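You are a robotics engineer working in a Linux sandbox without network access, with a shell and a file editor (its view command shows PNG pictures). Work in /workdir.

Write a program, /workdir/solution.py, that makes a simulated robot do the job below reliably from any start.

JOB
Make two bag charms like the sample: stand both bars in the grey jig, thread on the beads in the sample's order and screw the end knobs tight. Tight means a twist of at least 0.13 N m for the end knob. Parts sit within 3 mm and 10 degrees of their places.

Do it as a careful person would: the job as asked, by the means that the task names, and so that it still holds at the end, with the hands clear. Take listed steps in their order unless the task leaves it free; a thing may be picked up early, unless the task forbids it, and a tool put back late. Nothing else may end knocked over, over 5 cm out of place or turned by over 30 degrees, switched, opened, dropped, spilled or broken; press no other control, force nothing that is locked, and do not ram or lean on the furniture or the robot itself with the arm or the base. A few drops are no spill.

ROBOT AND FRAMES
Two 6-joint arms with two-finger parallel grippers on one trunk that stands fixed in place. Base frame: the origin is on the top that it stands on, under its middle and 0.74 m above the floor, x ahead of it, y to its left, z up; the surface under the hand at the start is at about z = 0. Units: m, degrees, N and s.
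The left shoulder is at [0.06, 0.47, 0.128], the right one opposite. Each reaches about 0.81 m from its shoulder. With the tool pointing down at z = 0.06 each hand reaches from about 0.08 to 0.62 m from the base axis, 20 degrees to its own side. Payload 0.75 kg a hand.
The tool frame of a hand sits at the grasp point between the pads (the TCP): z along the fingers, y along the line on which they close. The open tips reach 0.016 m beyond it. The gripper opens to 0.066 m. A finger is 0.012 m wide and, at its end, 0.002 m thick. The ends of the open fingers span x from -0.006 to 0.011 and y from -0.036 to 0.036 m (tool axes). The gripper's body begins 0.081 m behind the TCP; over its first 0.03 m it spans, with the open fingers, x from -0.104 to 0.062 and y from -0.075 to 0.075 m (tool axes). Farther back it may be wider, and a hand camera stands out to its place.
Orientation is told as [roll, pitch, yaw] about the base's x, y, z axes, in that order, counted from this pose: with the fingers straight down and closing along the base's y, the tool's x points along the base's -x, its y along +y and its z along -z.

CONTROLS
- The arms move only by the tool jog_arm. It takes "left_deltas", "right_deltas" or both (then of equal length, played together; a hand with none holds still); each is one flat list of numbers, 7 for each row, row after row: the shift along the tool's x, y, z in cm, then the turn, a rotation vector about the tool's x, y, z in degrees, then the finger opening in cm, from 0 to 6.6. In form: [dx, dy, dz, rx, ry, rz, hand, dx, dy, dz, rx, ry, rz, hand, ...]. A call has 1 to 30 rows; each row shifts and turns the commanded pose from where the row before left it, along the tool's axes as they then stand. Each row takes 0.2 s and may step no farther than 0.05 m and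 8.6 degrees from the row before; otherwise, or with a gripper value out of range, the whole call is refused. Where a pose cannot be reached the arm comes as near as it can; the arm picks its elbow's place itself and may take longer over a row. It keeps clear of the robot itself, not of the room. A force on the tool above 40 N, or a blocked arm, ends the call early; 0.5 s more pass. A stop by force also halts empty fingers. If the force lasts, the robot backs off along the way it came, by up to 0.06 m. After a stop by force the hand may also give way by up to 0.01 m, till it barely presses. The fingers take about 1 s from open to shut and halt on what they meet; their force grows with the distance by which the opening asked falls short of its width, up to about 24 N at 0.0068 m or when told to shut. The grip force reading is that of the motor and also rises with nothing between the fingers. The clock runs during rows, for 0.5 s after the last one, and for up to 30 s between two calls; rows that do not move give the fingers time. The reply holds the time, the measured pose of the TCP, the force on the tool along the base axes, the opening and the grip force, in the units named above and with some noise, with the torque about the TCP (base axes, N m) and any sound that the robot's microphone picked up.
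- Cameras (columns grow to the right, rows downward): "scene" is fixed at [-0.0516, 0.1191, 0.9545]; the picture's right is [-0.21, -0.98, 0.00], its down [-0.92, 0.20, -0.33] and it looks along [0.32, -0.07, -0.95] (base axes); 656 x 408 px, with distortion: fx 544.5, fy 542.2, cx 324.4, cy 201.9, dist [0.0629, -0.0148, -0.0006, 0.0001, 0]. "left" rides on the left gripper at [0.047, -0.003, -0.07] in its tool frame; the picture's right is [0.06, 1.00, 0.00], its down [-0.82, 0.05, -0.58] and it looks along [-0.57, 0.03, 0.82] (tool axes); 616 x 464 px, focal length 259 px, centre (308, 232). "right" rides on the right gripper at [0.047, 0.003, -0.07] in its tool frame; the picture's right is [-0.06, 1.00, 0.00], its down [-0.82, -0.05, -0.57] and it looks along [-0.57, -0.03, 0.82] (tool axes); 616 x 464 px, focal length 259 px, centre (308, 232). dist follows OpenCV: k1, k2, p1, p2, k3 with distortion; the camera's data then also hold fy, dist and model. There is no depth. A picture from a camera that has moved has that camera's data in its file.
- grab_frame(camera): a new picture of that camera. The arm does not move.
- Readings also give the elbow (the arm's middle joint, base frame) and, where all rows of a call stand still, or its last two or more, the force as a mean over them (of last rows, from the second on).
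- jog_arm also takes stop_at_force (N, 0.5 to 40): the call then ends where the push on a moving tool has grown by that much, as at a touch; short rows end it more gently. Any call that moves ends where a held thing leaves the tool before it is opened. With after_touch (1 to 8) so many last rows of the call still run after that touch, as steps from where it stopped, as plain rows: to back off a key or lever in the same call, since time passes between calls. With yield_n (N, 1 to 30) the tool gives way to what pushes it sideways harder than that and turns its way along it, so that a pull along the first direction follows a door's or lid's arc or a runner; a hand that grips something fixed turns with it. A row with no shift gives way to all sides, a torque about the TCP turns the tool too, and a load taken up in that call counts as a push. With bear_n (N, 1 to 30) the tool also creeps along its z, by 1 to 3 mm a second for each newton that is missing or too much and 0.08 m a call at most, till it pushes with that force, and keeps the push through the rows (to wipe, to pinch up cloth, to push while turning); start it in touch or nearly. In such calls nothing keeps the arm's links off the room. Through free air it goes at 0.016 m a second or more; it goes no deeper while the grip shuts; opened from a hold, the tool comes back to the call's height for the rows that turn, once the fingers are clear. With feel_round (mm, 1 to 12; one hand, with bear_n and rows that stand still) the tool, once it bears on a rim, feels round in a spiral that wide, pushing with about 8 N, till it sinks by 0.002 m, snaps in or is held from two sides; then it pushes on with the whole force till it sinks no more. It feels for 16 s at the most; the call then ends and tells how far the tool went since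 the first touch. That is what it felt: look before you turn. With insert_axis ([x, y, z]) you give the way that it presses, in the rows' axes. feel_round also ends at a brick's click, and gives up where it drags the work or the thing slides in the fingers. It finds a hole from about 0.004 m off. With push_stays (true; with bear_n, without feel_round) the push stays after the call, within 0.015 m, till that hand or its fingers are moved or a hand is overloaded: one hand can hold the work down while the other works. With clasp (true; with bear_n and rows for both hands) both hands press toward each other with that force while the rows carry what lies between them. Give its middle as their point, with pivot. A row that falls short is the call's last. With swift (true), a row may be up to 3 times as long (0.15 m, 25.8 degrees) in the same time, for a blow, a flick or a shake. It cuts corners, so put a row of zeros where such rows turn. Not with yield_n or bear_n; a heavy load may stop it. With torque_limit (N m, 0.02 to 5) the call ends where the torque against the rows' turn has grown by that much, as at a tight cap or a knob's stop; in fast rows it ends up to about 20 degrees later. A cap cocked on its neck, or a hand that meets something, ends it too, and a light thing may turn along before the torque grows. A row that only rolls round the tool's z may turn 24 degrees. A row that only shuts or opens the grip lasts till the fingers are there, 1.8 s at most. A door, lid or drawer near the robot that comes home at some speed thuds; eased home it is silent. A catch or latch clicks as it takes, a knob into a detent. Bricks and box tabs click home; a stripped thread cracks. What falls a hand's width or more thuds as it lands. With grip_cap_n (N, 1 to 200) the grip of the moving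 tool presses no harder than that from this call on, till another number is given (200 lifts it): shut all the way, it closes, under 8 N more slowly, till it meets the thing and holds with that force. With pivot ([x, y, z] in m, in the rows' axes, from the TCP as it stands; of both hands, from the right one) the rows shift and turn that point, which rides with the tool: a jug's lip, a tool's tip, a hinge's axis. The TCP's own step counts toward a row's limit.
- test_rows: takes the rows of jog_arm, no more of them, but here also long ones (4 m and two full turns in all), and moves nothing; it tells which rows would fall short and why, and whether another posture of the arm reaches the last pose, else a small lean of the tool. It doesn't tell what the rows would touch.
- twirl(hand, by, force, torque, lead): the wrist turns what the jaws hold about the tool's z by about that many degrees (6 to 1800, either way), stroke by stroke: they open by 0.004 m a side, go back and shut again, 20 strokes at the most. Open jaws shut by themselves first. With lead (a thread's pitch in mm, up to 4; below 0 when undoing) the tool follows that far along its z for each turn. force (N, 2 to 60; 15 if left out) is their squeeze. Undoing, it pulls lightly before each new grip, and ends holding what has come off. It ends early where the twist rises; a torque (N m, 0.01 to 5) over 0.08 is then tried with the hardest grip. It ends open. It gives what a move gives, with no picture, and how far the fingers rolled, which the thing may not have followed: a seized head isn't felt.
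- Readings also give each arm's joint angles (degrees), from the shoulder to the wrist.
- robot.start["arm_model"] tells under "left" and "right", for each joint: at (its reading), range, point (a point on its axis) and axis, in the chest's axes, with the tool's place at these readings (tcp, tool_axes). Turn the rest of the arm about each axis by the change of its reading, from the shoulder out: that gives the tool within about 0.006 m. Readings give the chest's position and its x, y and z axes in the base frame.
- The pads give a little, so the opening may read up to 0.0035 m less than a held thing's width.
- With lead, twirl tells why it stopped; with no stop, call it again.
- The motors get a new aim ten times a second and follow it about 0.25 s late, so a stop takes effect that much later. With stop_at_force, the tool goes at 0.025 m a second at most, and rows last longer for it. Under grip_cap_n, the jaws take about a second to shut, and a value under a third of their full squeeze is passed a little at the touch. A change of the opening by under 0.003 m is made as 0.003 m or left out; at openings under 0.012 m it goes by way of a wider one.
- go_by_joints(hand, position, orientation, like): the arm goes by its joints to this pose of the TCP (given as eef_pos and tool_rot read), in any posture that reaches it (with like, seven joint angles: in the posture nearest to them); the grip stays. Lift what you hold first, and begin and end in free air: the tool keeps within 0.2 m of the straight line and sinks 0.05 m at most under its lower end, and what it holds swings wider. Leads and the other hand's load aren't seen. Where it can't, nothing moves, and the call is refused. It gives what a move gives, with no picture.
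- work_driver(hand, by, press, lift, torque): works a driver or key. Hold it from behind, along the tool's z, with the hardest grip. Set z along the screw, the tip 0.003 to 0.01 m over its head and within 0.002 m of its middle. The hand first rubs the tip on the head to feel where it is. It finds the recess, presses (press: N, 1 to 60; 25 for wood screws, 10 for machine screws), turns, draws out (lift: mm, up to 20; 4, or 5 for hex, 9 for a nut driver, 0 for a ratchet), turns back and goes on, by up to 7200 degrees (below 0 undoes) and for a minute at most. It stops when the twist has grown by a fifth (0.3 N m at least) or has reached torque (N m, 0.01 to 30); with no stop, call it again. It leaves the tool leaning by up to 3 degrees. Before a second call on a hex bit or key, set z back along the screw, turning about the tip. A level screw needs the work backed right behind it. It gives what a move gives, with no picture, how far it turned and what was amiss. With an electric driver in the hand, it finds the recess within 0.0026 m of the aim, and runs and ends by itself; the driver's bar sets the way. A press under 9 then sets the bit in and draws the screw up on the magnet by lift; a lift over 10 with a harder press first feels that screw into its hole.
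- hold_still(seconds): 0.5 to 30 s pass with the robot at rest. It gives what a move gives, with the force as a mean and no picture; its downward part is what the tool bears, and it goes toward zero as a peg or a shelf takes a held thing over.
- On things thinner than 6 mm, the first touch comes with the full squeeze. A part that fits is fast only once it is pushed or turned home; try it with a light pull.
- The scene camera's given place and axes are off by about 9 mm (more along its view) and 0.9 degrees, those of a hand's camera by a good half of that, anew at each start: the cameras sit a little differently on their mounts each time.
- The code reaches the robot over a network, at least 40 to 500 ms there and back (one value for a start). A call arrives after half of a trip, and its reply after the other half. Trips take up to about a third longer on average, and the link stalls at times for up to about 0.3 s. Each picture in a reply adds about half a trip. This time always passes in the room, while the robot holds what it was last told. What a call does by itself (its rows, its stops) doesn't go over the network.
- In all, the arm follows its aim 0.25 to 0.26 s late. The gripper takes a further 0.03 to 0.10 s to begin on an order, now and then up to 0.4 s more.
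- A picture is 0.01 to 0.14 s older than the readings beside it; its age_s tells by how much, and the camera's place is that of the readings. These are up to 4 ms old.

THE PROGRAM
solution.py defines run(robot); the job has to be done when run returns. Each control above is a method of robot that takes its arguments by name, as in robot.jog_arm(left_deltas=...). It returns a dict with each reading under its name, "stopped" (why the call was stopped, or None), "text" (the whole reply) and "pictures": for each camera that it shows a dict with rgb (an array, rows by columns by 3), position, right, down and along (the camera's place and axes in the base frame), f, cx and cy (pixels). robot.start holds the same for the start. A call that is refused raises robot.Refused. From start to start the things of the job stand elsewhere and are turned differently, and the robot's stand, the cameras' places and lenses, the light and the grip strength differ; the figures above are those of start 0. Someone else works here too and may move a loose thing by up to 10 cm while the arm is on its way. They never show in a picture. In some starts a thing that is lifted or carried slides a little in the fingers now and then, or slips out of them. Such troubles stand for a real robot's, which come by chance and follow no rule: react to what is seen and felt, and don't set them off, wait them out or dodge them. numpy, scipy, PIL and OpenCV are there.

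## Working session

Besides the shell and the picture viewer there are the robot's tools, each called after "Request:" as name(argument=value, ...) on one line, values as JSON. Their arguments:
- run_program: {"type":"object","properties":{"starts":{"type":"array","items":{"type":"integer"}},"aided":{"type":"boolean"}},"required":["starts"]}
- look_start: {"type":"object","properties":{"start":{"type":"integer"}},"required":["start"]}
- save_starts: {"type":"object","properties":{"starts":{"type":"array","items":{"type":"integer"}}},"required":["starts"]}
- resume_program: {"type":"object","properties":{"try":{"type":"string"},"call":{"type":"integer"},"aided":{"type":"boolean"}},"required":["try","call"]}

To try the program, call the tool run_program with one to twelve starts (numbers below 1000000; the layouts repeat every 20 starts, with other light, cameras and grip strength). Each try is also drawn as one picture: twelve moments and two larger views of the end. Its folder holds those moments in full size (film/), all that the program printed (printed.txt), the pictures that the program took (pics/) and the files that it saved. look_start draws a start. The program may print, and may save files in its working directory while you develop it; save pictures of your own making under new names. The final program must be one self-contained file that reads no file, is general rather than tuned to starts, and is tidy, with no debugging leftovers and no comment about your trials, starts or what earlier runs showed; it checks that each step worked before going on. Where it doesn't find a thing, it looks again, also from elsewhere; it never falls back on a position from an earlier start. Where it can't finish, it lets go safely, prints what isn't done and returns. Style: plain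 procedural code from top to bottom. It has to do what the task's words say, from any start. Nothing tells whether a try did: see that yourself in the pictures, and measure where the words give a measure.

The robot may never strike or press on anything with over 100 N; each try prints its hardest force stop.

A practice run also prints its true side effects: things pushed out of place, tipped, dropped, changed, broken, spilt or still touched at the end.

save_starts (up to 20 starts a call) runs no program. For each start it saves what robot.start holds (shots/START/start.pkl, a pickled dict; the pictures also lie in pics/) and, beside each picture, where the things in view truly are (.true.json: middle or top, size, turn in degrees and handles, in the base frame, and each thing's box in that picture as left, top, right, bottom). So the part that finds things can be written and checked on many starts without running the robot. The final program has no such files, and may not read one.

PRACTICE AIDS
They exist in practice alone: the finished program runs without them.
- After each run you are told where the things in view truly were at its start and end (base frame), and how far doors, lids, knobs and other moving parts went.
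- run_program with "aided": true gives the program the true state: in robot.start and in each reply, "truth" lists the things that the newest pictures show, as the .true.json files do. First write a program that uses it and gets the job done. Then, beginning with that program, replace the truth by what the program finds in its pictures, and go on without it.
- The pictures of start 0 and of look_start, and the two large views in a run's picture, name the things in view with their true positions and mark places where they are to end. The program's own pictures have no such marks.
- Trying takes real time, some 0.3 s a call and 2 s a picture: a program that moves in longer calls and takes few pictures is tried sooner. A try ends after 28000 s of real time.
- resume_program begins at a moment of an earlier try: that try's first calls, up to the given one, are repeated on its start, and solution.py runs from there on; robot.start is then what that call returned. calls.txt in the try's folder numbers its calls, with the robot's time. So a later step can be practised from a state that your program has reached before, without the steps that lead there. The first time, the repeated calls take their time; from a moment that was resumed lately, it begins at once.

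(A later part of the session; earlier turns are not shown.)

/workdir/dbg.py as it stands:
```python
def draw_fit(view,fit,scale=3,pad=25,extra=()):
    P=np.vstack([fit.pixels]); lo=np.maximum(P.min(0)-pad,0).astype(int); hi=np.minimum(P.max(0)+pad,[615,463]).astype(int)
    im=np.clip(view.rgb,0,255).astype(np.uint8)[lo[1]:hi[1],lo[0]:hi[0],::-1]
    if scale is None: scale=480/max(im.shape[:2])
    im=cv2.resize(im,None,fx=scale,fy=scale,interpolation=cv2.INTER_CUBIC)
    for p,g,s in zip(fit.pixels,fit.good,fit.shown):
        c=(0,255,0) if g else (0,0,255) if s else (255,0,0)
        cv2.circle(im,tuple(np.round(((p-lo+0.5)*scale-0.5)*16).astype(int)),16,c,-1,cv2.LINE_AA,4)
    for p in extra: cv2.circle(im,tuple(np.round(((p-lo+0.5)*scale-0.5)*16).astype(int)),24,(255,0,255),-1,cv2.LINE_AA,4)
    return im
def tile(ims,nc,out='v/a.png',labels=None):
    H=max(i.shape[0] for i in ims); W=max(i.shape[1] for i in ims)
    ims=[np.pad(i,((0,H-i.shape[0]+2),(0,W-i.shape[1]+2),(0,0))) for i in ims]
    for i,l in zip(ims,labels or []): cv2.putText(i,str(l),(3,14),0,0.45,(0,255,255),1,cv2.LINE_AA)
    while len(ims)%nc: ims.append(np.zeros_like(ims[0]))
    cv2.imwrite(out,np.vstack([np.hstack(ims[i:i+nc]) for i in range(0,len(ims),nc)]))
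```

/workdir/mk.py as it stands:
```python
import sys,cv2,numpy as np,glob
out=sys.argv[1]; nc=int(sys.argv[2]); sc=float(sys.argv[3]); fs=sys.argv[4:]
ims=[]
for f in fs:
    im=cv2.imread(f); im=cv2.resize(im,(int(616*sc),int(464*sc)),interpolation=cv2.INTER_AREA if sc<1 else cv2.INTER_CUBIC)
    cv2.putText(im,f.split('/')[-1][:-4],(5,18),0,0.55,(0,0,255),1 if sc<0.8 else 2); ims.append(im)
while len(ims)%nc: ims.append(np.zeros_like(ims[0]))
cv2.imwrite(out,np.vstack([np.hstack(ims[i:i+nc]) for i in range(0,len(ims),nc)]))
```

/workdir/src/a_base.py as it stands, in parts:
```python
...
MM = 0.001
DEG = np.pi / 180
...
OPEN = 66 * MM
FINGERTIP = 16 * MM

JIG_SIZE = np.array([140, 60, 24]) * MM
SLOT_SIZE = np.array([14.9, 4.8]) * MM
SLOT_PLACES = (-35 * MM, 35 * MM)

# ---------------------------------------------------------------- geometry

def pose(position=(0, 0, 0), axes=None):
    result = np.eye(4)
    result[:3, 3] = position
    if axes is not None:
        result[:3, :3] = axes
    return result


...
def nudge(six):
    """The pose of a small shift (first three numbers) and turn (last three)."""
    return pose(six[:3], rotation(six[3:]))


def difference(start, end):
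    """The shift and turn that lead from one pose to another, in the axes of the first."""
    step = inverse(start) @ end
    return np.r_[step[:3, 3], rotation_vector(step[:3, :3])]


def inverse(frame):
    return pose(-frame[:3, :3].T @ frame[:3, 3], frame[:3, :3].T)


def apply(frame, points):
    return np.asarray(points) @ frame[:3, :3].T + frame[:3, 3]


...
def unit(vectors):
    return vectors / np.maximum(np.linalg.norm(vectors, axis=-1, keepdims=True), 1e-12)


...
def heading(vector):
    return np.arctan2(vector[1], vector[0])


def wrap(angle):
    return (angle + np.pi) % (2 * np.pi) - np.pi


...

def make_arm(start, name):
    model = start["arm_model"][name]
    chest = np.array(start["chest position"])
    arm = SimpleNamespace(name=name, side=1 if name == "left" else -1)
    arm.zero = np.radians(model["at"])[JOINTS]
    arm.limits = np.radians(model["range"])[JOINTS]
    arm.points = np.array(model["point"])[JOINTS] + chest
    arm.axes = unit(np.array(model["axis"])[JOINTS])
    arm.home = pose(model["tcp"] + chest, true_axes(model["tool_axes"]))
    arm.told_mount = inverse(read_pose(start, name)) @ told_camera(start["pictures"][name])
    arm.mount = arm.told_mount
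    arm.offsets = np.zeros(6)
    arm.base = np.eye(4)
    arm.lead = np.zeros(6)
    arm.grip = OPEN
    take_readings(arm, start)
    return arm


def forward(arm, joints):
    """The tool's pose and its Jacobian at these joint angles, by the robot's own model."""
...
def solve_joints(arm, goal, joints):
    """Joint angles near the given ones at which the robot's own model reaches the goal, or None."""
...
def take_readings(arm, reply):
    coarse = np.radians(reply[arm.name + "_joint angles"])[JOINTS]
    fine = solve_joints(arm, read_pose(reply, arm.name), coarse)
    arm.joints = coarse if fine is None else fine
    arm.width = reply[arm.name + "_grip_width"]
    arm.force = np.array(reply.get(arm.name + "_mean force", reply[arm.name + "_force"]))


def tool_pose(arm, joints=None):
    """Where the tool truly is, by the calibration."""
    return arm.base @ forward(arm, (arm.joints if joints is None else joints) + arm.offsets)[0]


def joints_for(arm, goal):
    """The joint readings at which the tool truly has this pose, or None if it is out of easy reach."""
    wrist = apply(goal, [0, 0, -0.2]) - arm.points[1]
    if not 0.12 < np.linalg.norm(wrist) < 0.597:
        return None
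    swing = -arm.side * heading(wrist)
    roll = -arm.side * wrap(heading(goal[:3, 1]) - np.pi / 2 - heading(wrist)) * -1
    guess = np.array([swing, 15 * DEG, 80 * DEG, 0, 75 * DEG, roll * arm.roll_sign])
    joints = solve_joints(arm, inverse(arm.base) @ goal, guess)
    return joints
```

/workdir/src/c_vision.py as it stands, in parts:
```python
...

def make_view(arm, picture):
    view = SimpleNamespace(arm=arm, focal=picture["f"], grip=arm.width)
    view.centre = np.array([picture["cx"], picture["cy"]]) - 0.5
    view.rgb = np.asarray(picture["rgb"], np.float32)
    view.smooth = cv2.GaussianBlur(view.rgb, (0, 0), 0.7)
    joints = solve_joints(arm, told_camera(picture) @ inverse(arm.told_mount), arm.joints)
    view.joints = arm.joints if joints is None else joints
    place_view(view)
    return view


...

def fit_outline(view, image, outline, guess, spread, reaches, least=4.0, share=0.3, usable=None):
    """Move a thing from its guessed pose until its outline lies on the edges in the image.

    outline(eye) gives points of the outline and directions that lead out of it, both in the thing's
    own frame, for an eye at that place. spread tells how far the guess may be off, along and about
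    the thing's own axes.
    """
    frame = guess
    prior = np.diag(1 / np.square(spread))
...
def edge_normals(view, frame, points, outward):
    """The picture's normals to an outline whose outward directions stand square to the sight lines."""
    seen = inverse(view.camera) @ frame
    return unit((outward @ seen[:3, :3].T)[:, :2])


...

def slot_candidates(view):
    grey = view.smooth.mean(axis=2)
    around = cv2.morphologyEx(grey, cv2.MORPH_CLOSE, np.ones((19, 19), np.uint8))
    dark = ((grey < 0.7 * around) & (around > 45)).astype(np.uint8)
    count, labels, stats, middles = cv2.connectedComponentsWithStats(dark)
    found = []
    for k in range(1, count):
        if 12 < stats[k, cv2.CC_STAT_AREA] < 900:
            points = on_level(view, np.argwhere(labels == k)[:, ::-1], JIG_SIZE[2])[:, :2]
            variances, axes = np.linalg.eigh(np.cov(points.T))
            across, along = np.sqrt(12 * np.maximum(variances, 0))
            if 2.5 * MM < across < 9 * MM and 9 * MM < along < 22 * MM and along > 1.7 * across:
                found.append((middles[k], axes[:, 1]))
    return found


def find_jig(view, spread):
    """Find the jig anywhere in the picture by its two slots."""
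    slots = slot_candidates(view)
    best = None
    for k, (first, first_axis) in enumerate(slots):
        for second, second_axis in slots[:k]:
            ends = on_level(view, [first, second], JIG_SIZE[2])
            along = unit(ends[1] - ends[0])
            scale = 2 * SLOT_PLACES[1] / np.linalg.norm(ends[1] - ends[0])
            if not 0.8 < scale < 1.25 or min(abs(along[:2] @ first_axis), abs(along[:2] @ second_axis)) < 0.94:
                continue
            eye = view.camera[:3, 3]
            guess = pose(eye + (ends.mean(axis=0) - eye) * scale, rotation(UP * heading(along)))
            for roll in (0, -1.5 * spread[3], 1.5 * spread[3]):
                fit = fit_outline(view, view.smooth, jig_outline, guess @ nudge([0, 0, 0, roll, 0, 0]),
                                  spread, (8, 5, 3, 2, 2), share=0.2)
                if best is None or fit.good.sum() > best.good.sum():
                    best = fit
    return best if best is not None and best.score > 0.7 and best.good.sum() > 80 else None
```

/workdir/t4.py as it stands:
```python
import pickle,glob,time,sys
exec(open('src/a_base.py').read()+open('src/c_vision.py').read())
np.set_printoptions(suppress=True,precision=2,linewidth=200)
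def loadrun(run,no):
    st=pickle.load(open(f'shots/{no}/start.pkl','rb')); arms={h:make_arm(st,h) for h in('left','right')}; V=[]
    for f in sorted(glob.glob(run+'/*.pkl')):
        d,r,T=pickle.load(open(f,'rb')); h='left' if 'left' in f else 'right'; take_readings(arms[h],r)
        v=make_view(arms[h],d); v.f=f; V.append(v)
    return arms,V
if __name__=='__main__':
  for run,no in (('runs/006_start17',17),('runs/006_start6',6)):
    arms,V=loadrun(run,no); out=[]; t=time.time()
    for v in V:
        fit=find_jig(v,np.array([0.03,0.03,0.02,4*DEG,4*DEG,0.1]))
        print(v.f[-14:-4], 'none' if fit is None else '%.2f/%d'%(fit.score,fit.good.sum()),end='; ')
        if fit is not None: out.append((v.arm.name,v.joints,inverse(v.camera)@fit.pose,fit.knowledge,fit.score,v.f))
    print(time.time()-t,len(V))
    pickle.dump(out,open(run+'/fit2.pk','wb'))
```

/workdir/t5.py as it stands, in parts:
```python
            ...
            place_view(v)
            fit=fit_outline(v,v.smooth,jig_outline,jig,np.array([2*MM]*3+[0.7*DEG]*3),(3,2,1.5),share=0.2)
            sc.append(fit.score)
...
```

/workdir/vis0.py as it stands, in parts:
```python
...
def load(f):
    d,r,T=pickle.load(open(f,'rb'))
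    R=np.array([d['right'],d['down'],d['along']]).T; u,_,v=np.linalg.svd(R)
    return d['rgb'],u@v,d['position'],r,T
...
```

View /workdir/v/a.png

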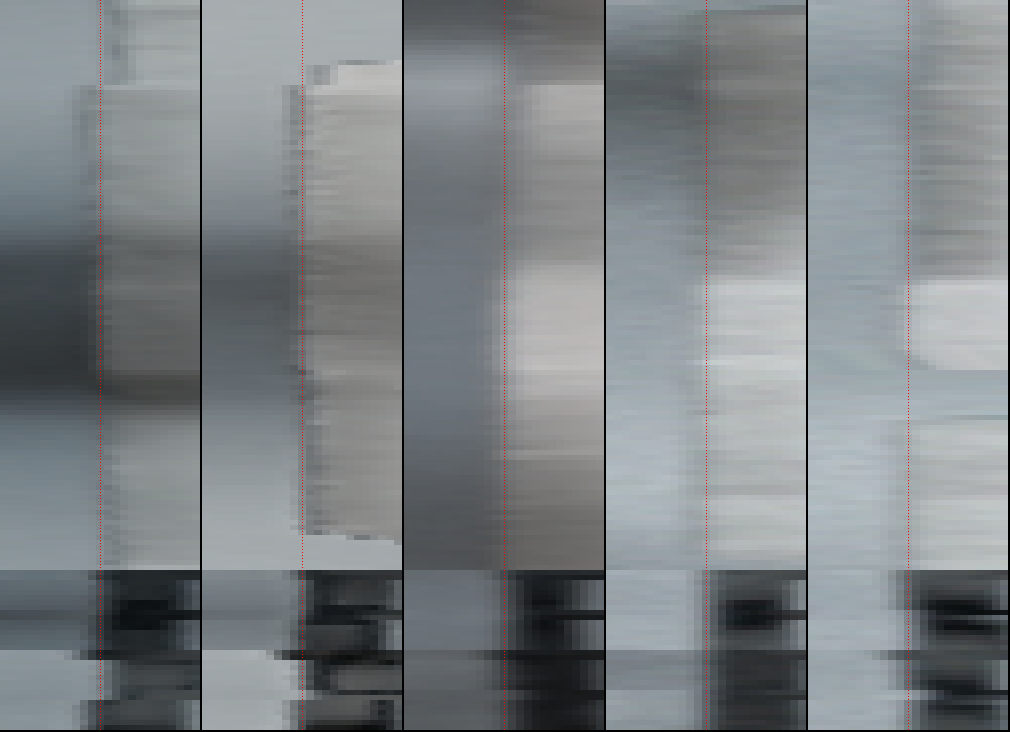

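```bash
cd /workdir; cat > t6.py <<'E'
from t5 import *
exec(open('dbg.py').read())
ims=[];L=[]
for f in ['runs/006_start17/left_03','runs/006_start17/right_06','runs/006_start6/right_08','runs/006_start6/right_11','runs/006_start6/left_04','runs/004_start0/b_jig']:
    im=cv2.imread(f+'.png').astype(np.float32)
    s=cv2.GaussianBlur(im,(0,0),0.7); c=np.log(s[...,0]+3)-np.log(s[...,2]+3)
    c=np.clip((c-np.median(c))*600+80,0,255).astype(np.uint8)
    ims.append(cv2.cvtColor(c,cv2.COLOR_GRAY2BGR))
tile(ims,3)
E
python t6.py; python mk.py v/b.png 5 0.55 $(for i in $(seq 0 19); do ls shots/$i/pics/*right.png; done)
```

```text
(no output)
```

View /workdir/v/a.png

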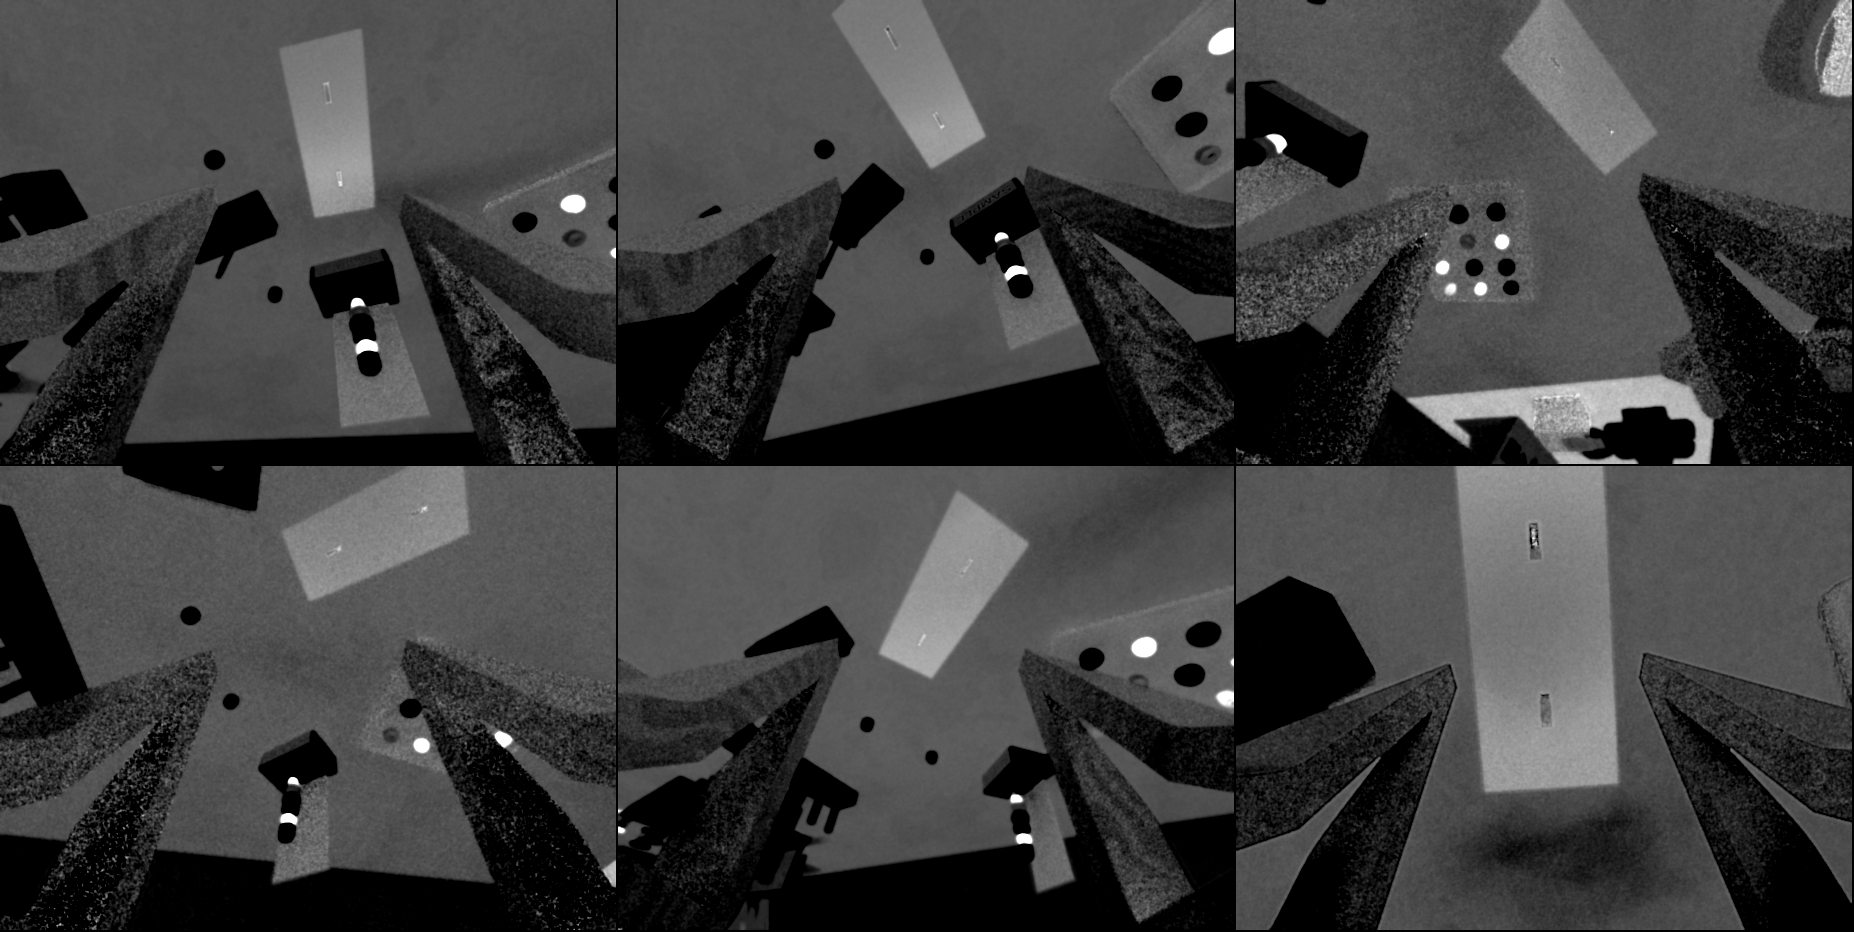

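View /workdir/v/b.png

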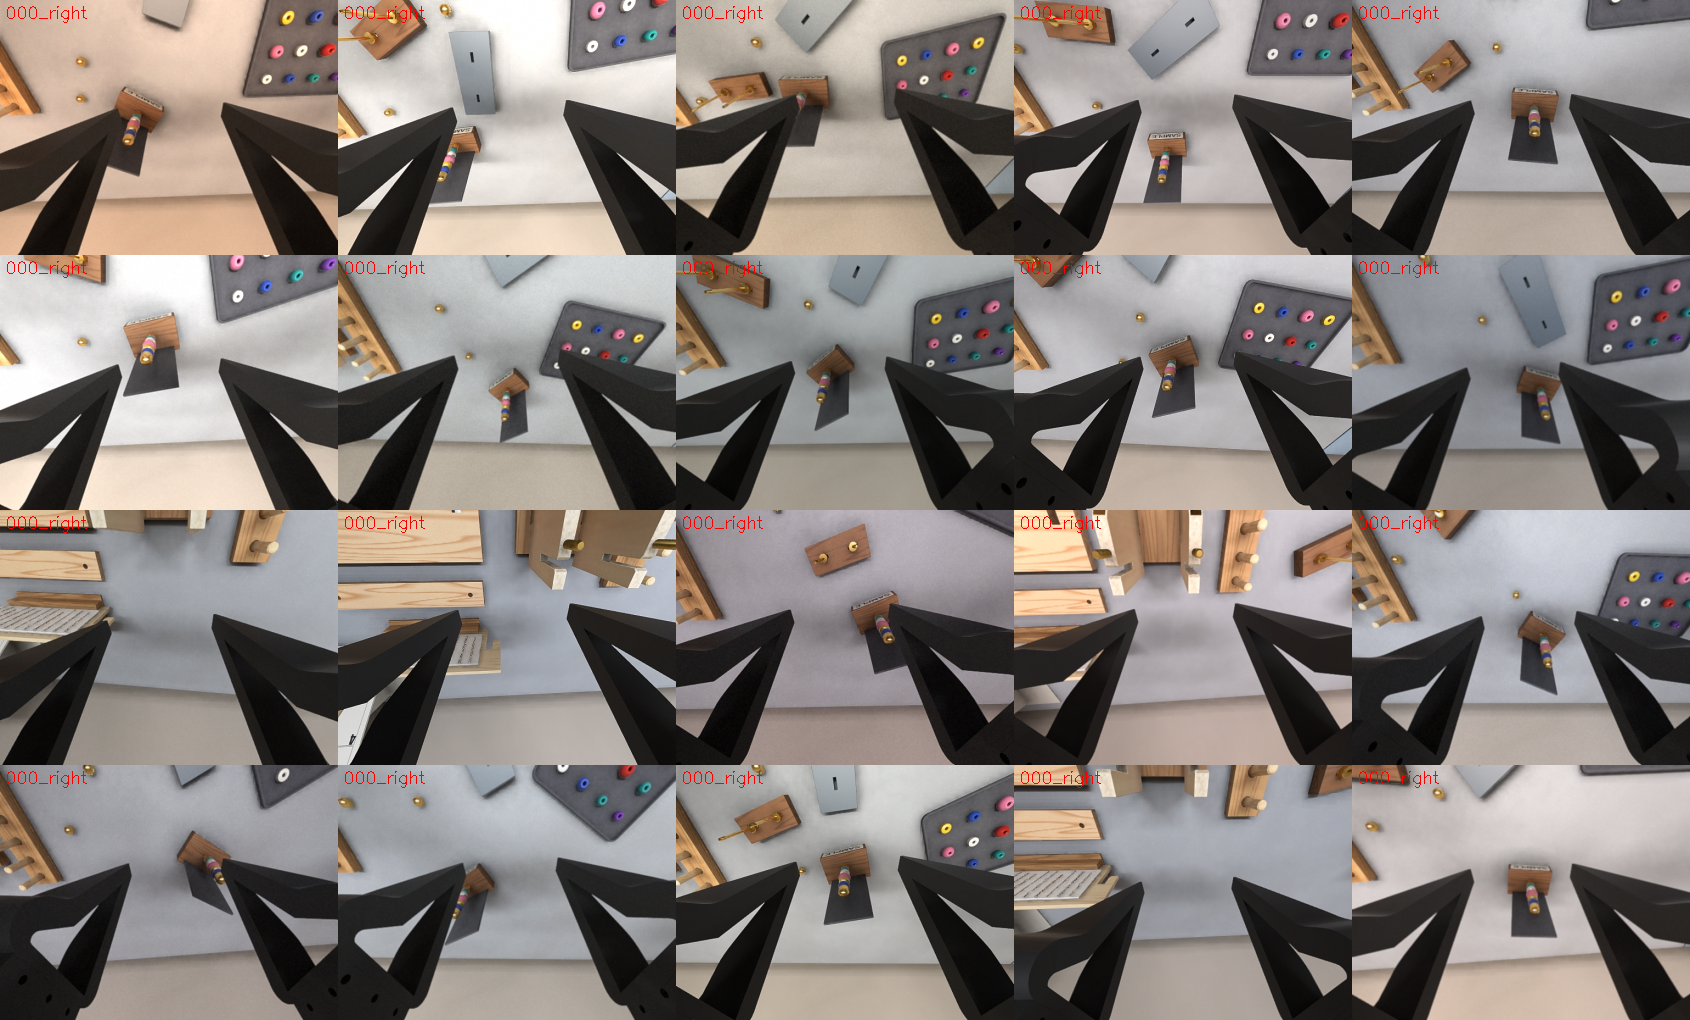

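```bash
cd /workdir; python - <<'E'
import cv2,numpy as np,glob
np.set_printoptions(suppress=True,precision=3,linewidth=200)
def wb(f):
    im=cv2.imread(f)[:,:,::-1].astype(float)[::3,::3].reshape(-1,3); g=im.mean(1); ok=(g>np.percentile(g,60))&(im.max(1)<250)
    return np.r_[np.median(im[ok]/g[ok,None],0),np.median(g[ok]),(im.max(1)>=254).mean(),g.mean()]
for f in sorted(glob.glob('runs/006_start6/right_??.png'))[:10]+sorted(glob.glob('runs/004_start0/?_*.png')): print(f,wb(f))
for i in range(20): print(i,wb(glob.glob(f'shots/{i}/pics/*right.png')[0]),wb(glob.glob(f'shots/{i}/pics/*left.png')[0]))
E
```

```text
runs/006_start6/right_00.png [  0.988   1.006   1.006 203.667   0.001 131.332]
runs/006_start6/right_01.png [  0.988   1.006   1.005 201.667   0.002 124.641]
runs/006_start6/right_02.png [  0.989   1.006   1.005 215.      0.006 148.804]
runs/006_start6/right_03.png [  0.987   1.007   1.007 194.      0.001 115.093]
runs/006_start6/right_04.png [  0.988   1.006   1.006 209.667   0.002 142.214]
runs/006_start6/right_05.png [  0.99    1.006   1.004 190.      0.001 128.598]
runs/006_start6/right_06.png [  0.988   1.006   1.006 190.667   0.001 126.715]
runs/006_start6/right_07.png [  0.988   1.006   1.007 213.667   0.002 142.192]
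runs/006_start6/right_08.png [  0.989   1.006   1.005 188.667   0.    122.872]
runs/006_start6/right_09.png [  0.99    1.006   1.005 180.667   0.001 124.678]
runs/004_start0/a_jig.png [  1.132   0.987   0.882 171.667   0.001 112.695]
runs/004_start0/b_jig.png [  1.128   0.988   0.885 183.667   0.    118.363]
runs/004_start0/c_knob.png [  1.13    0.986   0.884 187.667   0.    130.25 ]
runs/004_start0/d_bar.png [  1.131   0.986   0.883 181.      0.001 121.416]
runs/004_start0/e_bar.png [  1.132   0.986   0.882 172.333   0.001 114.249]
runs/004_start0/f_bead.png [  0.975   1.      1.025 199.333   0.001 130.592]
runs/004_start0/g_bead.png [  0.975   1.      1.025 175.333   0.    107.566]
runs/004_start0/h_bead.png [  0.974   1.      1.026 174.667   0.     98.633]
runs/004_start0/i_shut.png [  0.974   1.      1.026 194.667   0.001 123.518]
0 [  1.134   0.986   0.88  190.667   0.006 133.98 ] [  0.976   1.002   1.023 187.667   0.003 125.764]
1 [  1.027   1.001   0.973 222.333   0.056 154.583] [  1.023   0.998   0.98  171.667   0.    116.732]
2 [  1.057   1.005   0.938 185.      0.001 123.524] [  1.039   1.005   0.957 176.667   0.    118.937]
3 [  1.026   0.991   0.984 186.667   0.    125.164] [  1.05    0.989   0.963 204.      0.013 140.186]
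4 [  1.      0.994   1.006 177.667   0.    124.27 ] [  1.007   0.998   0.996 169.333   0.001 115.58 ]
5 [  1.009   0.999   0.993 226.333   0.059 161.038] [  1.024   0.995   0.982 192.      0.003 130.782]
6 [  0.991   1.006   1.003 186.333   0.    130.331] [  1.012   0.998   0.99  179.      0.    123.806]
7 [  0.984   1.009   1.009 153.      0.    102.858] [  0.962   1.      1.039 181.667   0.002 123.972]
8 [  1.003   0.993   1.005 184.667   0.002 123.946] [  1.015   0.996   0.991 180.333   0.008 121.649]
9 [  0.973   0.993   1.035 148.      0.    102.347] [  0.958   0.996   1.047 158.      0.    105.599]
10 [  0.979   0.998   1.026 166.333   0.    117.58 ] [  0.969   0.995   1.037 179.667   0.001 123.347]
11 [  1.038   0.996   0.966 178.333   0.001 123.109] [  0.95    0.994   1.057 202.333   0.039 144.877]
12 [  1.016   0.972   1.012 157.667   0.    111.12 ] [  1.002   0.99    1.009 161.      0.    109.907]
13 [  1.017   0.979   1.006 179.667   0.067 130.671] [  0.965   0.993   1.043 181.      0.002 119.178]
14 [  0.977   0.991   1.033 185.667   0.    125.192] [  0.978   0.994   1.03  183.667   0.    123.501]
15 [  0.99    0.988   1.022 159.667   0.    110.791] [  0.992   0.985   1.023 160.      0.    109.035]
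16 [  0.977   0.998   1.026 173.667   0.    119.797] [  1.006   0.995   1.002 170.667   0.002 120.277]
17 [  1.006   1.004   0.991 178.667   0.001 120.609] [  0.979   1.009   1.013 155.667   0.    106.928]
18 [  0.978   0.992   1.032 168.667   0.    121.412] [  0.973   1.005   1.023 155.667   0.    106.903]
19 [  1.029   0.99    0.982 199.      0.    143.393] [  1.012   0.997   0.992 207.      0.014 143.671]
```

```bash
cd /workdir; python - <<'E'
s=open('src/a_base.py').read()
i=s.index('def joints_for')
s=s[:i]+'''def solve_true(arm, goal, joints):
    found = solve_joints(arm, inverse(arm.base) @ goal, joints + arm.offsets)
    return None if found is None else found - arm.offsets


def joints_for(arm, goal):
    """The joint readings at which the tool truly has this pose, or None if it is out of easy reach."""
    wrist = apply(inverse(arm.base) @ goal, [0, 0, -WRIST]) - arm.points[1]
    if not 0.14 < np.linalg.norm(wrist) < 0.598:
        return None
    roll = arm.side * wrap(heading(goal[:3, 1]) - np.pi / 2 - heading(wrist))
    joints = solve_true(arm, goal, np.array([-arm.side * heading(wrist), 15 * DEG, 80 * DEG, 0, 75 * DEG, roll]))
    if joints is None:
        return None
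    joints[5] = wrap(joints[5])
    inside = np.all(joints > arm.limits[:, 0] + 4 * DEG) and np.all(joints < arm.limits[:, 1] - 4 * DEG)
    return joints if inside and joints[4] > 15 * DEG and abs(joints[3]) < 75 * DEG else None
'''
s=s.replace("FINGERTIP = 16 * MM\n","FINGERTIP = 16 * MM\nWRIST = 200 * MM\nFRICTION_BAND = np.radians([0.15, 0.75, 0.35, 0.15, 0.25, 0.2])\n")
s=s.replace('''def make_arm(start, name):
    model = start["arm_model"][name]
    chest = np.array(start["chest position"])
    arm = SimpleNamespace(name=name, side=1 if name == "left" else -1)
''','''def make_arm(robot, name):
    start = robot.start
    model = start["arm_model"][name]
    chest = np.array(start["chest position"])
    arm = SimpleNamespace(robot=robot, name=name, side=1 if name == "left" else -1, whites=[])
''')
open('src/a_base.py','w').write(s)
E
cat > src/b_motion.py <<'E'


# ---------------------------------------------------------------- moving

def control(arm, name, **arguments):
    reply = getattr(arm.robot, name)(**arguments)
    take_readings(arm, reply)
    return reply


def send_rows(arm, steps, **options):
    rows = [np.r_[step[:3] * 100, step[3:] / DEG, arm.grip * 100] for step in steps]
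    return control(arm, "jog_arm", **{arm.name + "_deltas": np.ravel(rows).tolist()}, **options)


def send_aims(arm, aims, **options):
    """Lead the commanded pose through these joint angles, and keep track of how far it leads the arm."""
    for first in range(0, len(aims), 30):
        part = [arm.joints + arm.lead] + list(aims[first:first + 30])
        frames = [forward(arm, aim)[0] for aim in part]
        reply = send_rows(arm, [difference(*pair) for pair in zip(frames, frames[1:])], **options)
        if reply["stopped"]:
            arm.lead = np.zeros(6)
            return False
        arm.lead = np.clip(part[-1] - arm.joints, -1.2 * FRICTION_BAND, 1.2 * FRICTION_BAND)
    return True


def line_path(arm, start, goal, step):
    """Joint angles that carry the tool along a straight line, while it turns as the joints allow."""
    ends = [tool_pose(arm, start), tool_pose(arm, goal)]
    turning = [tool_pose(arm, start + (goal - start) * share) for share in np.linspace(0, 1, 5)]
    turn = max(np.linalg.norm(difference(*pair)[3:]) for pair in zip(turning, turning[1:])) * 4
    count = int(1.3 * max(np.linalg.norm(ends[1][:3, 3] - ends[0][:3, 3]) / step, turn / (7 * DEG))) + 1
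    path = []
    for share in np.arange(1, count + 1) / count:
        share -= 0.3 * np.sin(2 * np.pi * share) / (2 * np.pi)
        joints = start + (goal - start) * share
        frame = pose(ends[0][:3, 3] * (1 - share) + ends[1][:3, 3] * share, tool_pose(arm, joints)[:3, :3])
        straight = solve_true(arm, frame, joints)
        path.append(joints if straight is None else straight)
    return path


def move(arm, *goals, step=42 * MM, **options):
    """Move the tool through these poses. The command leads each joint by its friction band."""
    joints, lead, aims = arm.joints, arm.lead, []
    for goal in goals:
        target = joints_for(arm, goal)
        if target is None:
            raise Unfinished(f"the {arm.name} hand cannot reach {np.round(goal[:3, 3], 3)}")
        for point in line_path(arm, joints, target, step):
            change = point - joints
            lead = lead + (np.sign(change) * FRICTION_BAND - lead) * np.minimum(np.abs(change) / (0.1 * DEG), 1)
            joints = point
            aims.append(joints + lead)
    return send_aims(arm, aims, **options)


def miss_of(arm, goal):
    return tool_pose(arm)[:3, 3] - goal[:3, 3]


def settle(arm, goal, tolerance, tries=4):
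    for _ in range(tries):
        if np.linalg.norm(miss_of(arm, goal)) < tolerance or not move(arm, goal):
            break


def relax(arm):
    """Take the strain off the joints, so that the arm does not creep."""
    send_aims(arm, [arm.joints])


def set_grip(arm, opening, **options):
    arm.grip = opening
    return send_rows(arm, [np.zeros(6)], **options)
E
python - <<'E'
s=open('/workdir/src/a_base.py').read()
s=s.replace('''

# ---------------------------------------------------------------- geometry
''','''

class Unfinished(Exception):
    """A step that cannot be done."""


# ---------------------------------------------------------------- geometry
''')
open('/workdir/src/a_base.py','w').write(s)
s=open('/workdir/src/c_vision.py').read()
s=s.replace('''def make_view(arm, picture):
    view = SimpleNamespace(arm=arm, focal=picture["f"], grip=arm.width)
    view.centre = np.array([picture["cx"], picture["cy"]]) - 0.5
    view.rgb = np.asarray(picture["rgb"], np.float32)
    view.smooth = cv2.GaussianBlur(view.rgb, (0, 0), 0.7)
''','''def look(arm):
    return make_view(arm, arm.robot.grab_frame(camera=arm.name)["pictures"][arm.name])


def table_colour(rgb):
    colours = rgb[::4, ::4].reshape(-1, 3)
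    grey = colours.mean(axis=1)
    bright = (grey > np.percentile(grey, 60)) & (colours.max(axis=1) <= max(250, np.percentile(colours, 70)))
    return np.median(colours[bright] / grey[bright, None], axis=0) * np.median(grey[bright])


def make_view(arm, picture):
    """A picture with its camera. Colours are scaled so that the table is white, with the value 1."""
    view = SimpleNamespace(arm=arm, focal=picture["f"], grip=arm.width)
    view.centre = np.array([picture["cx"], picture["cy"]]) - 0.5
    rgb = np.asarray(picture["rgb"], np.float32)
    if len(arm.whites) < 12:
        arm.whites.append(table_colour(rgb))
    view.rgb = cv2.GaussianBlur(rgb / np.median(arm.whites, axis=0), (0, 0), 0.7)
    view.grey = view.rgb.mean(axis=2)
    view.warmth = view.rgb[..., 0] - view.rgb[..., 2]
''')
s=s.replace("least=4.0","least=0.015")
s=s.replace('''    grey = view.smooth.mean(axis=2)
    around = cv2.morphologyEx(grey, cv2.MORPH_CLOSE, np.ones((19, 19), np.uint8))
    dark = ((grey < 0.7 * around) & (around > 45)).astype(np.uint8)
''','''    around = cv2.morphologyEx(view.grey, cv2.MORPH_CLOSE, np.ones((19, 19), np.uint8))
    dark = ((view.grey < 0.7 * around) & (around > 0.25)).astype(np.uint8)
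''')
s=s.replace('''                fit = fit_outline(view, view.smooth, jig_outline, guess @ nudge([0, 0, 0, roll, 0, 0]),
                                  spread, (8, 5, 3, 2, 2), share=0.2)
''','''                fit = fit_jig(view, guess @ nudge([0, 0, 0, roll, 0, 0]), spread, (8, 5, 3, 2, 2))
''')
s=s.replace('''def slot_candidates(view):''','''def fit_jig(view, guess, spread, reaches, usable=None):
    image = np.dstack([view.warmth, 0.2 * view.grey])
    return fit_outline(view, image, jig_outline, guess, spread, reaches, 0.008, 0.5, usable)


def slot_candidates(view):''')
s=s.replace('''    seen = inverse(view.camera) @ frame
    return unit((outward @ seen[:3, :3].T)[:, :2])''','''    seen = inverse(view.camera) @ frame
    return unit((outward @ seen[:3, :3].T)[:, :2])''')
open('/workdir/src/c_vision.py','w').write(s)
E
cat > t4.py <<'E'
import pickle,glob,time,sys
exec(''.join(open(f).read() for f in sorted(glob.glob('src/[a-y]_*.py'))))
exec(open('dbg.py').read())
np.set_printoptions(suppress=True,precision=2,linewidth=200)
def loadrun(run,no):
    st=SimpleNamespace(start=pickle.load(open(f'shots/{no}/start.pkl','rb'))); arms={h:make_arm(st,h) for h in('left','right')}; V=[]
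    for f in sorted(glob.glob(run+'/*.pkl')):
        d,r,T=pickle.load(open(f,'rb')); h='left' if 'left' in f else 'right'; take_readings(arms[h],r)
        v=make_view(arms[h],d); v.f=f; V.append(v)
    return arms,V
if __name__=='__main__':
  for run,no in (('runs/006_start17',17),('runs/006_start6',6)):
    arms,V=loadrun(run,no); out=[]; t=time.time()
    for v in V:
        fit=find_jig(v,np.array([0.03,0.03,0.02,4*DEG,4*DEG,0.1]))
        print('none' if fit is None else '%.2f'%(fit.score),end=' ')
        if fit is not None: out.append((v.arm.name,v.joints,inverse(v.camera)@fit.pose,fit.knowledge,fit.score,v.f))
    print(time.time()-t,len(V))
    pickle.dump(out,open(run+'/fit2.pk','wb'))
E
sed -i 's/np.clip(view.rgb,0,255)/np.clip(view.rgb*190,0,255)/' dbg.py
sed -i 's/fit_outline(v,v.smooth,jig_outline,jig,np.array(\[2\*MM\]\*3+\[0.7\*DEG\]\*3),(3,2,1.5),share=0.2)/fit_jig(v,jig,np.array([2*MM]*3+[0.7*DEG]*3),(3,2,2))/' t5.py
python t4.py; python t5.py
```

```text
1.00 1.00 1.00 0.97 0.99 0.96 0.97 0.96 1.00 1.00 1.00 0.99 1.00 0.99 1.00 1.00 1.00 1.00 0.99 0.99 0.99 0.99 0.92 1.00 1.00 1.00 0.99 0.93 0.94 0.95 0.96 0.99 0.97 0.99 0.98 0.97 0.98 0.96 0.99 0.99 0.96 1.00 0.99 1.00 0.99 0.90 0.99 0.99 0.97 0.98 0.99 0.98 0.96 0.96 0.92 0.99 1.00 1.00 0.96 1.00 0.97 0.99 0.90 0.99 0.92 0.93 0.91 0.96 0.90 0.93 0.97 0.92 0.97 0.99 0.98 0.85 1.00 0.94 1.00 0.97 0.95 0.98 0.88 1.00 1.00 1.00 1.00 1.00 1.00 0.99 1.00 0.96 0.97 1.00 0.99 0.97 0.97 0.95 0.97 1.00 0.92 0.97 0.96 0.96 0.96 0.98 0.98 0.98 6.328182220458984 108
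0.95 0.99 0.96 0.98 0.97 0.99 0.97 0.93 0.97 0.98 0.99 1.00 1.00 0.99 0.99 1.00 1.00 1.00 0.92 none 0.95 0.98 0.93 0.93 0.94 0.88 0.99 0.98 0.99 0.92 0.99 0.96 0.94 0.91 0.96 0.99 0.99 0.99 0.97 0.98 0.95 0.99 0.99 0.99 0.96 0.99 0.88 0.81 0.91 0.82 0.86 0.89 0.85 0.89 0.98 0.95 0.88 0.95 0.88 0.90 0.84 0.86 0.91 0.84 0.86 0.83 0.86 0.90 0.86 0.90 0.93 0.87 0.97 0.90 0.99 0.95 0.79 0.90 0.84 0.89 0.99 0.99 0.98 0.99 0.96 0.96 0.97 0.97 0.88 0.99 0.97 1.00 0.86 0.89 0.95 0.88 0.88 0.92 0.98 0.97 0.98 0.97 0.97 0.97 0.95 0.97 5.813873291015625 106
runs/006_start17 left 54 t 1.9 dq [-1.2   0.24 -0.08  7.24  1.6  -1.51] cam [-0.75 -2.89  2.6 ] [0.   0.   0.18] base [0.36 0.02 3.63] [-0.81 -0.23  0.  ] [184.22 -25.75  24.  ]
 rms [0.27 0.2  0.61 0.42 0.39 0.11] med [0.16 0.17 0.28 0.29 0.32 0.06]
[1.   1.   1.   0.97 0.98 0.95 0.97 0.95 1.   1.   1.   0.99 1.   0.99 1.   1.   1.   1.   0.97 0.99 0.99 0.99 0.86 1.   1.   1.   0.98 0.93 0.95 0.95 0.95 0.98 0.97 0.99 0.98 0.97 0.98 0.96 0.99
 0.99 0.96 1.   0.99 1.   0.99 0.97 0.99 0.99 0.97 0.98 0.98 0.98 0.95 0.96]
runs/006_start17 left 54 dq [-0.32  0.22 -0.08  7.22  1.59 -1.53] cam [-0.76 -2.89  2.74] [0.02 0.   0.18] base [0.08 0.02 3.92] [-0.82 -0.11  0.  ] [176.55 -27.66  24.  ]
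 rms [0.22 0.18 0.37 0.13 0.2  0.09] med [0.13 0.14 0.19 0.1  0.18 0.05]
runs/006_start17 right 53 t 2.1 dq [ 0.09 -0.25  0.18 -0.74  0.59 -0.78] cam [-2.03  3.4   2.25] [-0.15  0.08 -0.  ] base [-0.03  0.01 -0.75] [ 0.15  0.07 -0.  ] [199.63 -18.73  24.  ]
 rms [0.21 0.17 0.52 0.65 0.47 0.14] med [0.13 0.09 0.4  0.29 0.22 0.1 ]
[0.91 0.99 1.   1.   0.97 1.   0.96 0.98 0.91 0.99 0.92 0.94 0.91 0.96 0.9  0.93 0.98 0.92 0.97 0.99 0.98 0.86 1.   0.94 1.   0.97 0.94 0.97 0.84 1.   1.   1.   1.   1.   1.   0.99 1.   0.96 0.95
 1.   0.99 0.96 0.87 0.97 0.97 1.   0.88 0.95 0.93 0.93 0.95 0.96 0.98 0.98]
runs/006_start17 right 54 dq [ 0.02 -0.21  0.18 -0.73  0.58 -0.78] cam [-2.01  3.36  2.3 ] [-0.15  0.07 -0.  ] base [-0.01  0.   -0.5 ] [0.19 0.03 0.  ] [200.16 -18.93  24.  ]
 rms [0.18 0.16 0.38 0.19 0.18 0.11] med [0.13 0.09 0.28 0.1  0.13 0.08]
runs/006_start6 left 49 t 1.8 dq [-0.82  0.21  0.26  5.57 -0.74  2.1 ] cam [-2.35  1.68 -0.51] [-0.26  0.14 -0.1 ] base [0.23 0.15 3.41] [-0.44 -0.33  0.  ] [191.67 -20.45  24.  ]
 rms [0.27 0.24 0.53 0.58 0.3  0.12] med [0.17 0.16 0.37 0.3  0.23 0.1 ]
[0.95 1.   0.98 0.96 0.95 0.99 0.97 0.95 0.95 0.99 0.99 1.   1.   0.99 0.99 1.   1.   1.   0.92 0.88 0.96 0.98 0.93 0.92 0.94 0.88 0.99 0.97 0.99 0.92 0.99 0.97 0.94 0.92 0.96 0.99 0.99 0.99 0.97
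 0.98 0.96 0.99 0.99 0.99 0.95 0.99 0.88 0.83 0.92 0.79 0.86 0.89]
runs/006_start6 left 52 dq [-0.24  0.09  0.29  5.59 -0.75  2.09] cam [-2.29  1.69 -0.39] [-0.25  0.13 -0.11] base [0.05 0.02 2.93] [-0.44 -0.25  0.  ] [186.5  -22.05  24.  ]
 rms [0.25 0.22 0.36 0.2  0.18 0.09] med [0.15 0.14 0.27 0.17 0.14 0.06]
runs/006_start6 right 49 t 1.6 dq [ 0.49  0.23 -0.18 -3.16  0.75  0.21] cam [0.08 0.71 3.05] [-0.31 -0.18 -0.1 ] base [-0.13  0.05 -3.13] [-0.18 -0.45  0.  ] [201.73 -17.26  24.  ]
 rms [0.15 0.17 0.48 0.76 0.31 0.1 ] med [0.09 0.12 0.35 0.39 0.2  0.05]
[0.82 0.89 0.98 0.95 0.87 0.96 0.89 0.9  0.83 0.86 0.9  0.84 0.85 0.82 0.85 0.9  0.84 0.89 0.9  0.82 0.96 0.91 0.99 0.95 0.79 0.9  0.83 0.93 0.99 0.99 0.98 0.99 0.97 0.96 0.96 0.96 0.89 0.99 0.95
 0.99 0.85 0.87 0.94 0.88 0.87 0.95 0.97 0.95 0.97 0.96 0.98 0.97 0.95 0.97]
runs/006_start6 right 54 dq [ 0.16  0.31 -0.21 -3.17  0.76  0.17] cam [0.14 0.68 3.  ] [-0.33 -0.18 -0.11] base [-0.03  0.01 -2.74] [-0.17 -0.47  0.  ] [204.43 -18.13  24.  ]
 rms [0.14 0.15 0.26 0.15 0.09 0.07] med [0.08 0.09 0.19 0.08 0.05 0.05]
```

```bash
cd /workdir; ls runs/005_start0/pics | head -30; head -12 runs/005_start0/calls.txt | cut -c1-200; df -h . | tail -1; du -sh runs; python - <<'E'
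import cv2,pickle,numpy as np,glob,json
d=pickle.load(open('runs/005_start0/a_bar.pkl','rb'))[0]
for f in sorted(glob.glob('runs/005_start0/pics/*right*g')): print(f,np.abs(cv2.imread(f)[:,:,::-1].astype(int)-d['rgb']).mean())
st=pickle.load(open('shots/0/start.pkl','rb'))
T=json.load(open('shots/0/pics/000_scene.true.json'))
T=T if isinstance(T,list) else T.get('things',T)
for t in T: print({k:v for k,v in t.items() if k not in('box',)})
E
```

```text
000_left.json
000_left.png
000_right.json
000_right.png
000_scene.json
000_scene.png
006_right.json
006_right.png
008_right.json
008_right.png
010_right.json
010_right.png
011_right.json
011_right.png
016_right.json
016_right.png
017_right.json
017_right.png
024_left.json
024_left.png
025_left.json
025_left.png
027_left.json
027_left.png
029_left.json
029_left.png
030_scene.json
030_scene.png
1 2.1 s jog_arm
2 3.6 s jog_arm
3 4.5 s jog_arm
4 5.5 s jog_arm
5 5.7 s grab_frame
6 7.8 s jog_arm
7 8.0 s grab_frame
8 10.0 s jog_arm
9 10.3 s grab_frame
10 10.6 s grab_frame
11 12.8 s jog_arm
12 13.8 s jog_arm
/dev/vda        252G  1.9G   80G   3% /
393M	runs
runs/005_start0/pics/000_right.png 55.61151851022541
runs/005_start0/pics/006_right.png 0.0
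runs/005_start0/pics/008_right.png 25.60869392819824
runs/005_start0/pics/010_right.png 37.548948537095086
runs/005_start0/pics/011_right.png 38.24053846656217
runs/005_start0/pics/016_right.png 47.07651328556501
runs/005_start0/pics/017_right.png 50.94689039408867
{'name': 'beading jig', 'centre': [0.217, -0.044, 0.012], 'size': [0.14, 0.06, 0.024], 'yaw': 161.0, 'tilt': 0, 'foot_top_z': [0.0, 0.024]}
{'name': 'charm bar', 'centre': [0.18, -0.156, 0.055], 'size': [0.014, 0.014, 0.098], 'yaw': -86.0, 'tilt': 0, 'foot_top_z': [0.006, 0.104]}
{'name': 'teal bead', 'centre': [0.38, 0.209, 0.011], 'size': [0.015, 0.015, 0.014], 'yaw': 89.0, 'tilt': 0, 'foot_top_z': [0.004, 0.018]}
{'name': 'white bead', 'centre': [0.379, 0.123, 0.009], 'size': [0.017, 0.017, 0.01], 'yaw': 89.0, 'tilt': 0, 'foot_top_z': [0.004, 0.014]}
{'name': 'pink bead', 'centre': [0.288, 0.21, 0.012], 'size': [0.02, 0.02, 0.016], 'yaw': 89.0, 'tilt': 0, 'foot_top_z': [0.004, 0.02]}
{'name': 'yellow bead', 'centre': [0.287, 0.124, 0.009], 'size': [0.017, 0.017, 0.01], 'yaw': 89.0, 'tilt': 0, 'foot_top_z': [0.004, 0.014]}
{'name': 'blue bead', 'centre': [0.288, 0.167, 0.011], 'size': [0.017, 0.017, 0.013], 'yaw': 89.0, 'tilt': 0, 'foot_top_z': [0.004, 0.017]}
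{'name': 'charm bar', 'centre': [0.184, -0.206, 0.055], 'size': [0.014, 0.014, 0.098], 'yaw': -86.0, 'tilt': 0, 'foot_top_z': [0.006, 0.104]}
{'name': 'teal bead', 'centre': [0.335, 0.253, 0.011], 'size': [0.015, 0.015, 0.014], 'yaw': 89.0, 'tilt': 0, 'foot_top_z': [0.004, 0.018]}
{'name': 'white bead', 'centre': [0.334, 0.167, 0.009], 'size': [0.017, 0.017, 0.01], 'yaw': 89.0, 'tilt': 0, 'foot_top_z': [0.004, 0.014]}
{'name': 'pink bead', 'centre': [0.333, 0.124, 0.012], 'size': [0.02, 0.02, 0.016], 'yaw': 89.0, 'tilt': 0, 'foot_top_z': [0.004, 0.02]}
{'name': 'yellow bead', 'centre': [0.289, 0.253, 0.009], 'size': [0.017, 0.017, 0.01], 'yaw': 89.0, 'tilt': 0, 'foot_top_z': [0.004, 0.014]}
{'name': 'blue bead', 'centre': [0.38, 0.166, 0.011], 'size': [0.017, 0.017, 0.013], 'yaw': 89.0, 'tilt': 0, 'foot_top_z': [0.004, 0.017]}
{'name': 'end knob', 'centre': [0.334, -0.214, 0.008], 'size': [0.015, 0.015, 0.016], 'yaw': 105.0, 'tilt': 0, 'foot_top_z': [0.0, 0.016]}
{'name': 'end knob', 'centre': [0.401, -0.242, 0.008], 'size': [0.015, 0.015, 0.016], 'yaw': 149.0, 'tilt': 0, 'foot_top_z': [0.0, 0.016]}
{'name': 'red bead', 'centre': [0.334, 0.21, 0.012], 'size': [0.02, 0.02, 0.016], 'yaw': 89.0, 'tilt': 0, 'foot_top_z': [0.004, 0.02]}
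```

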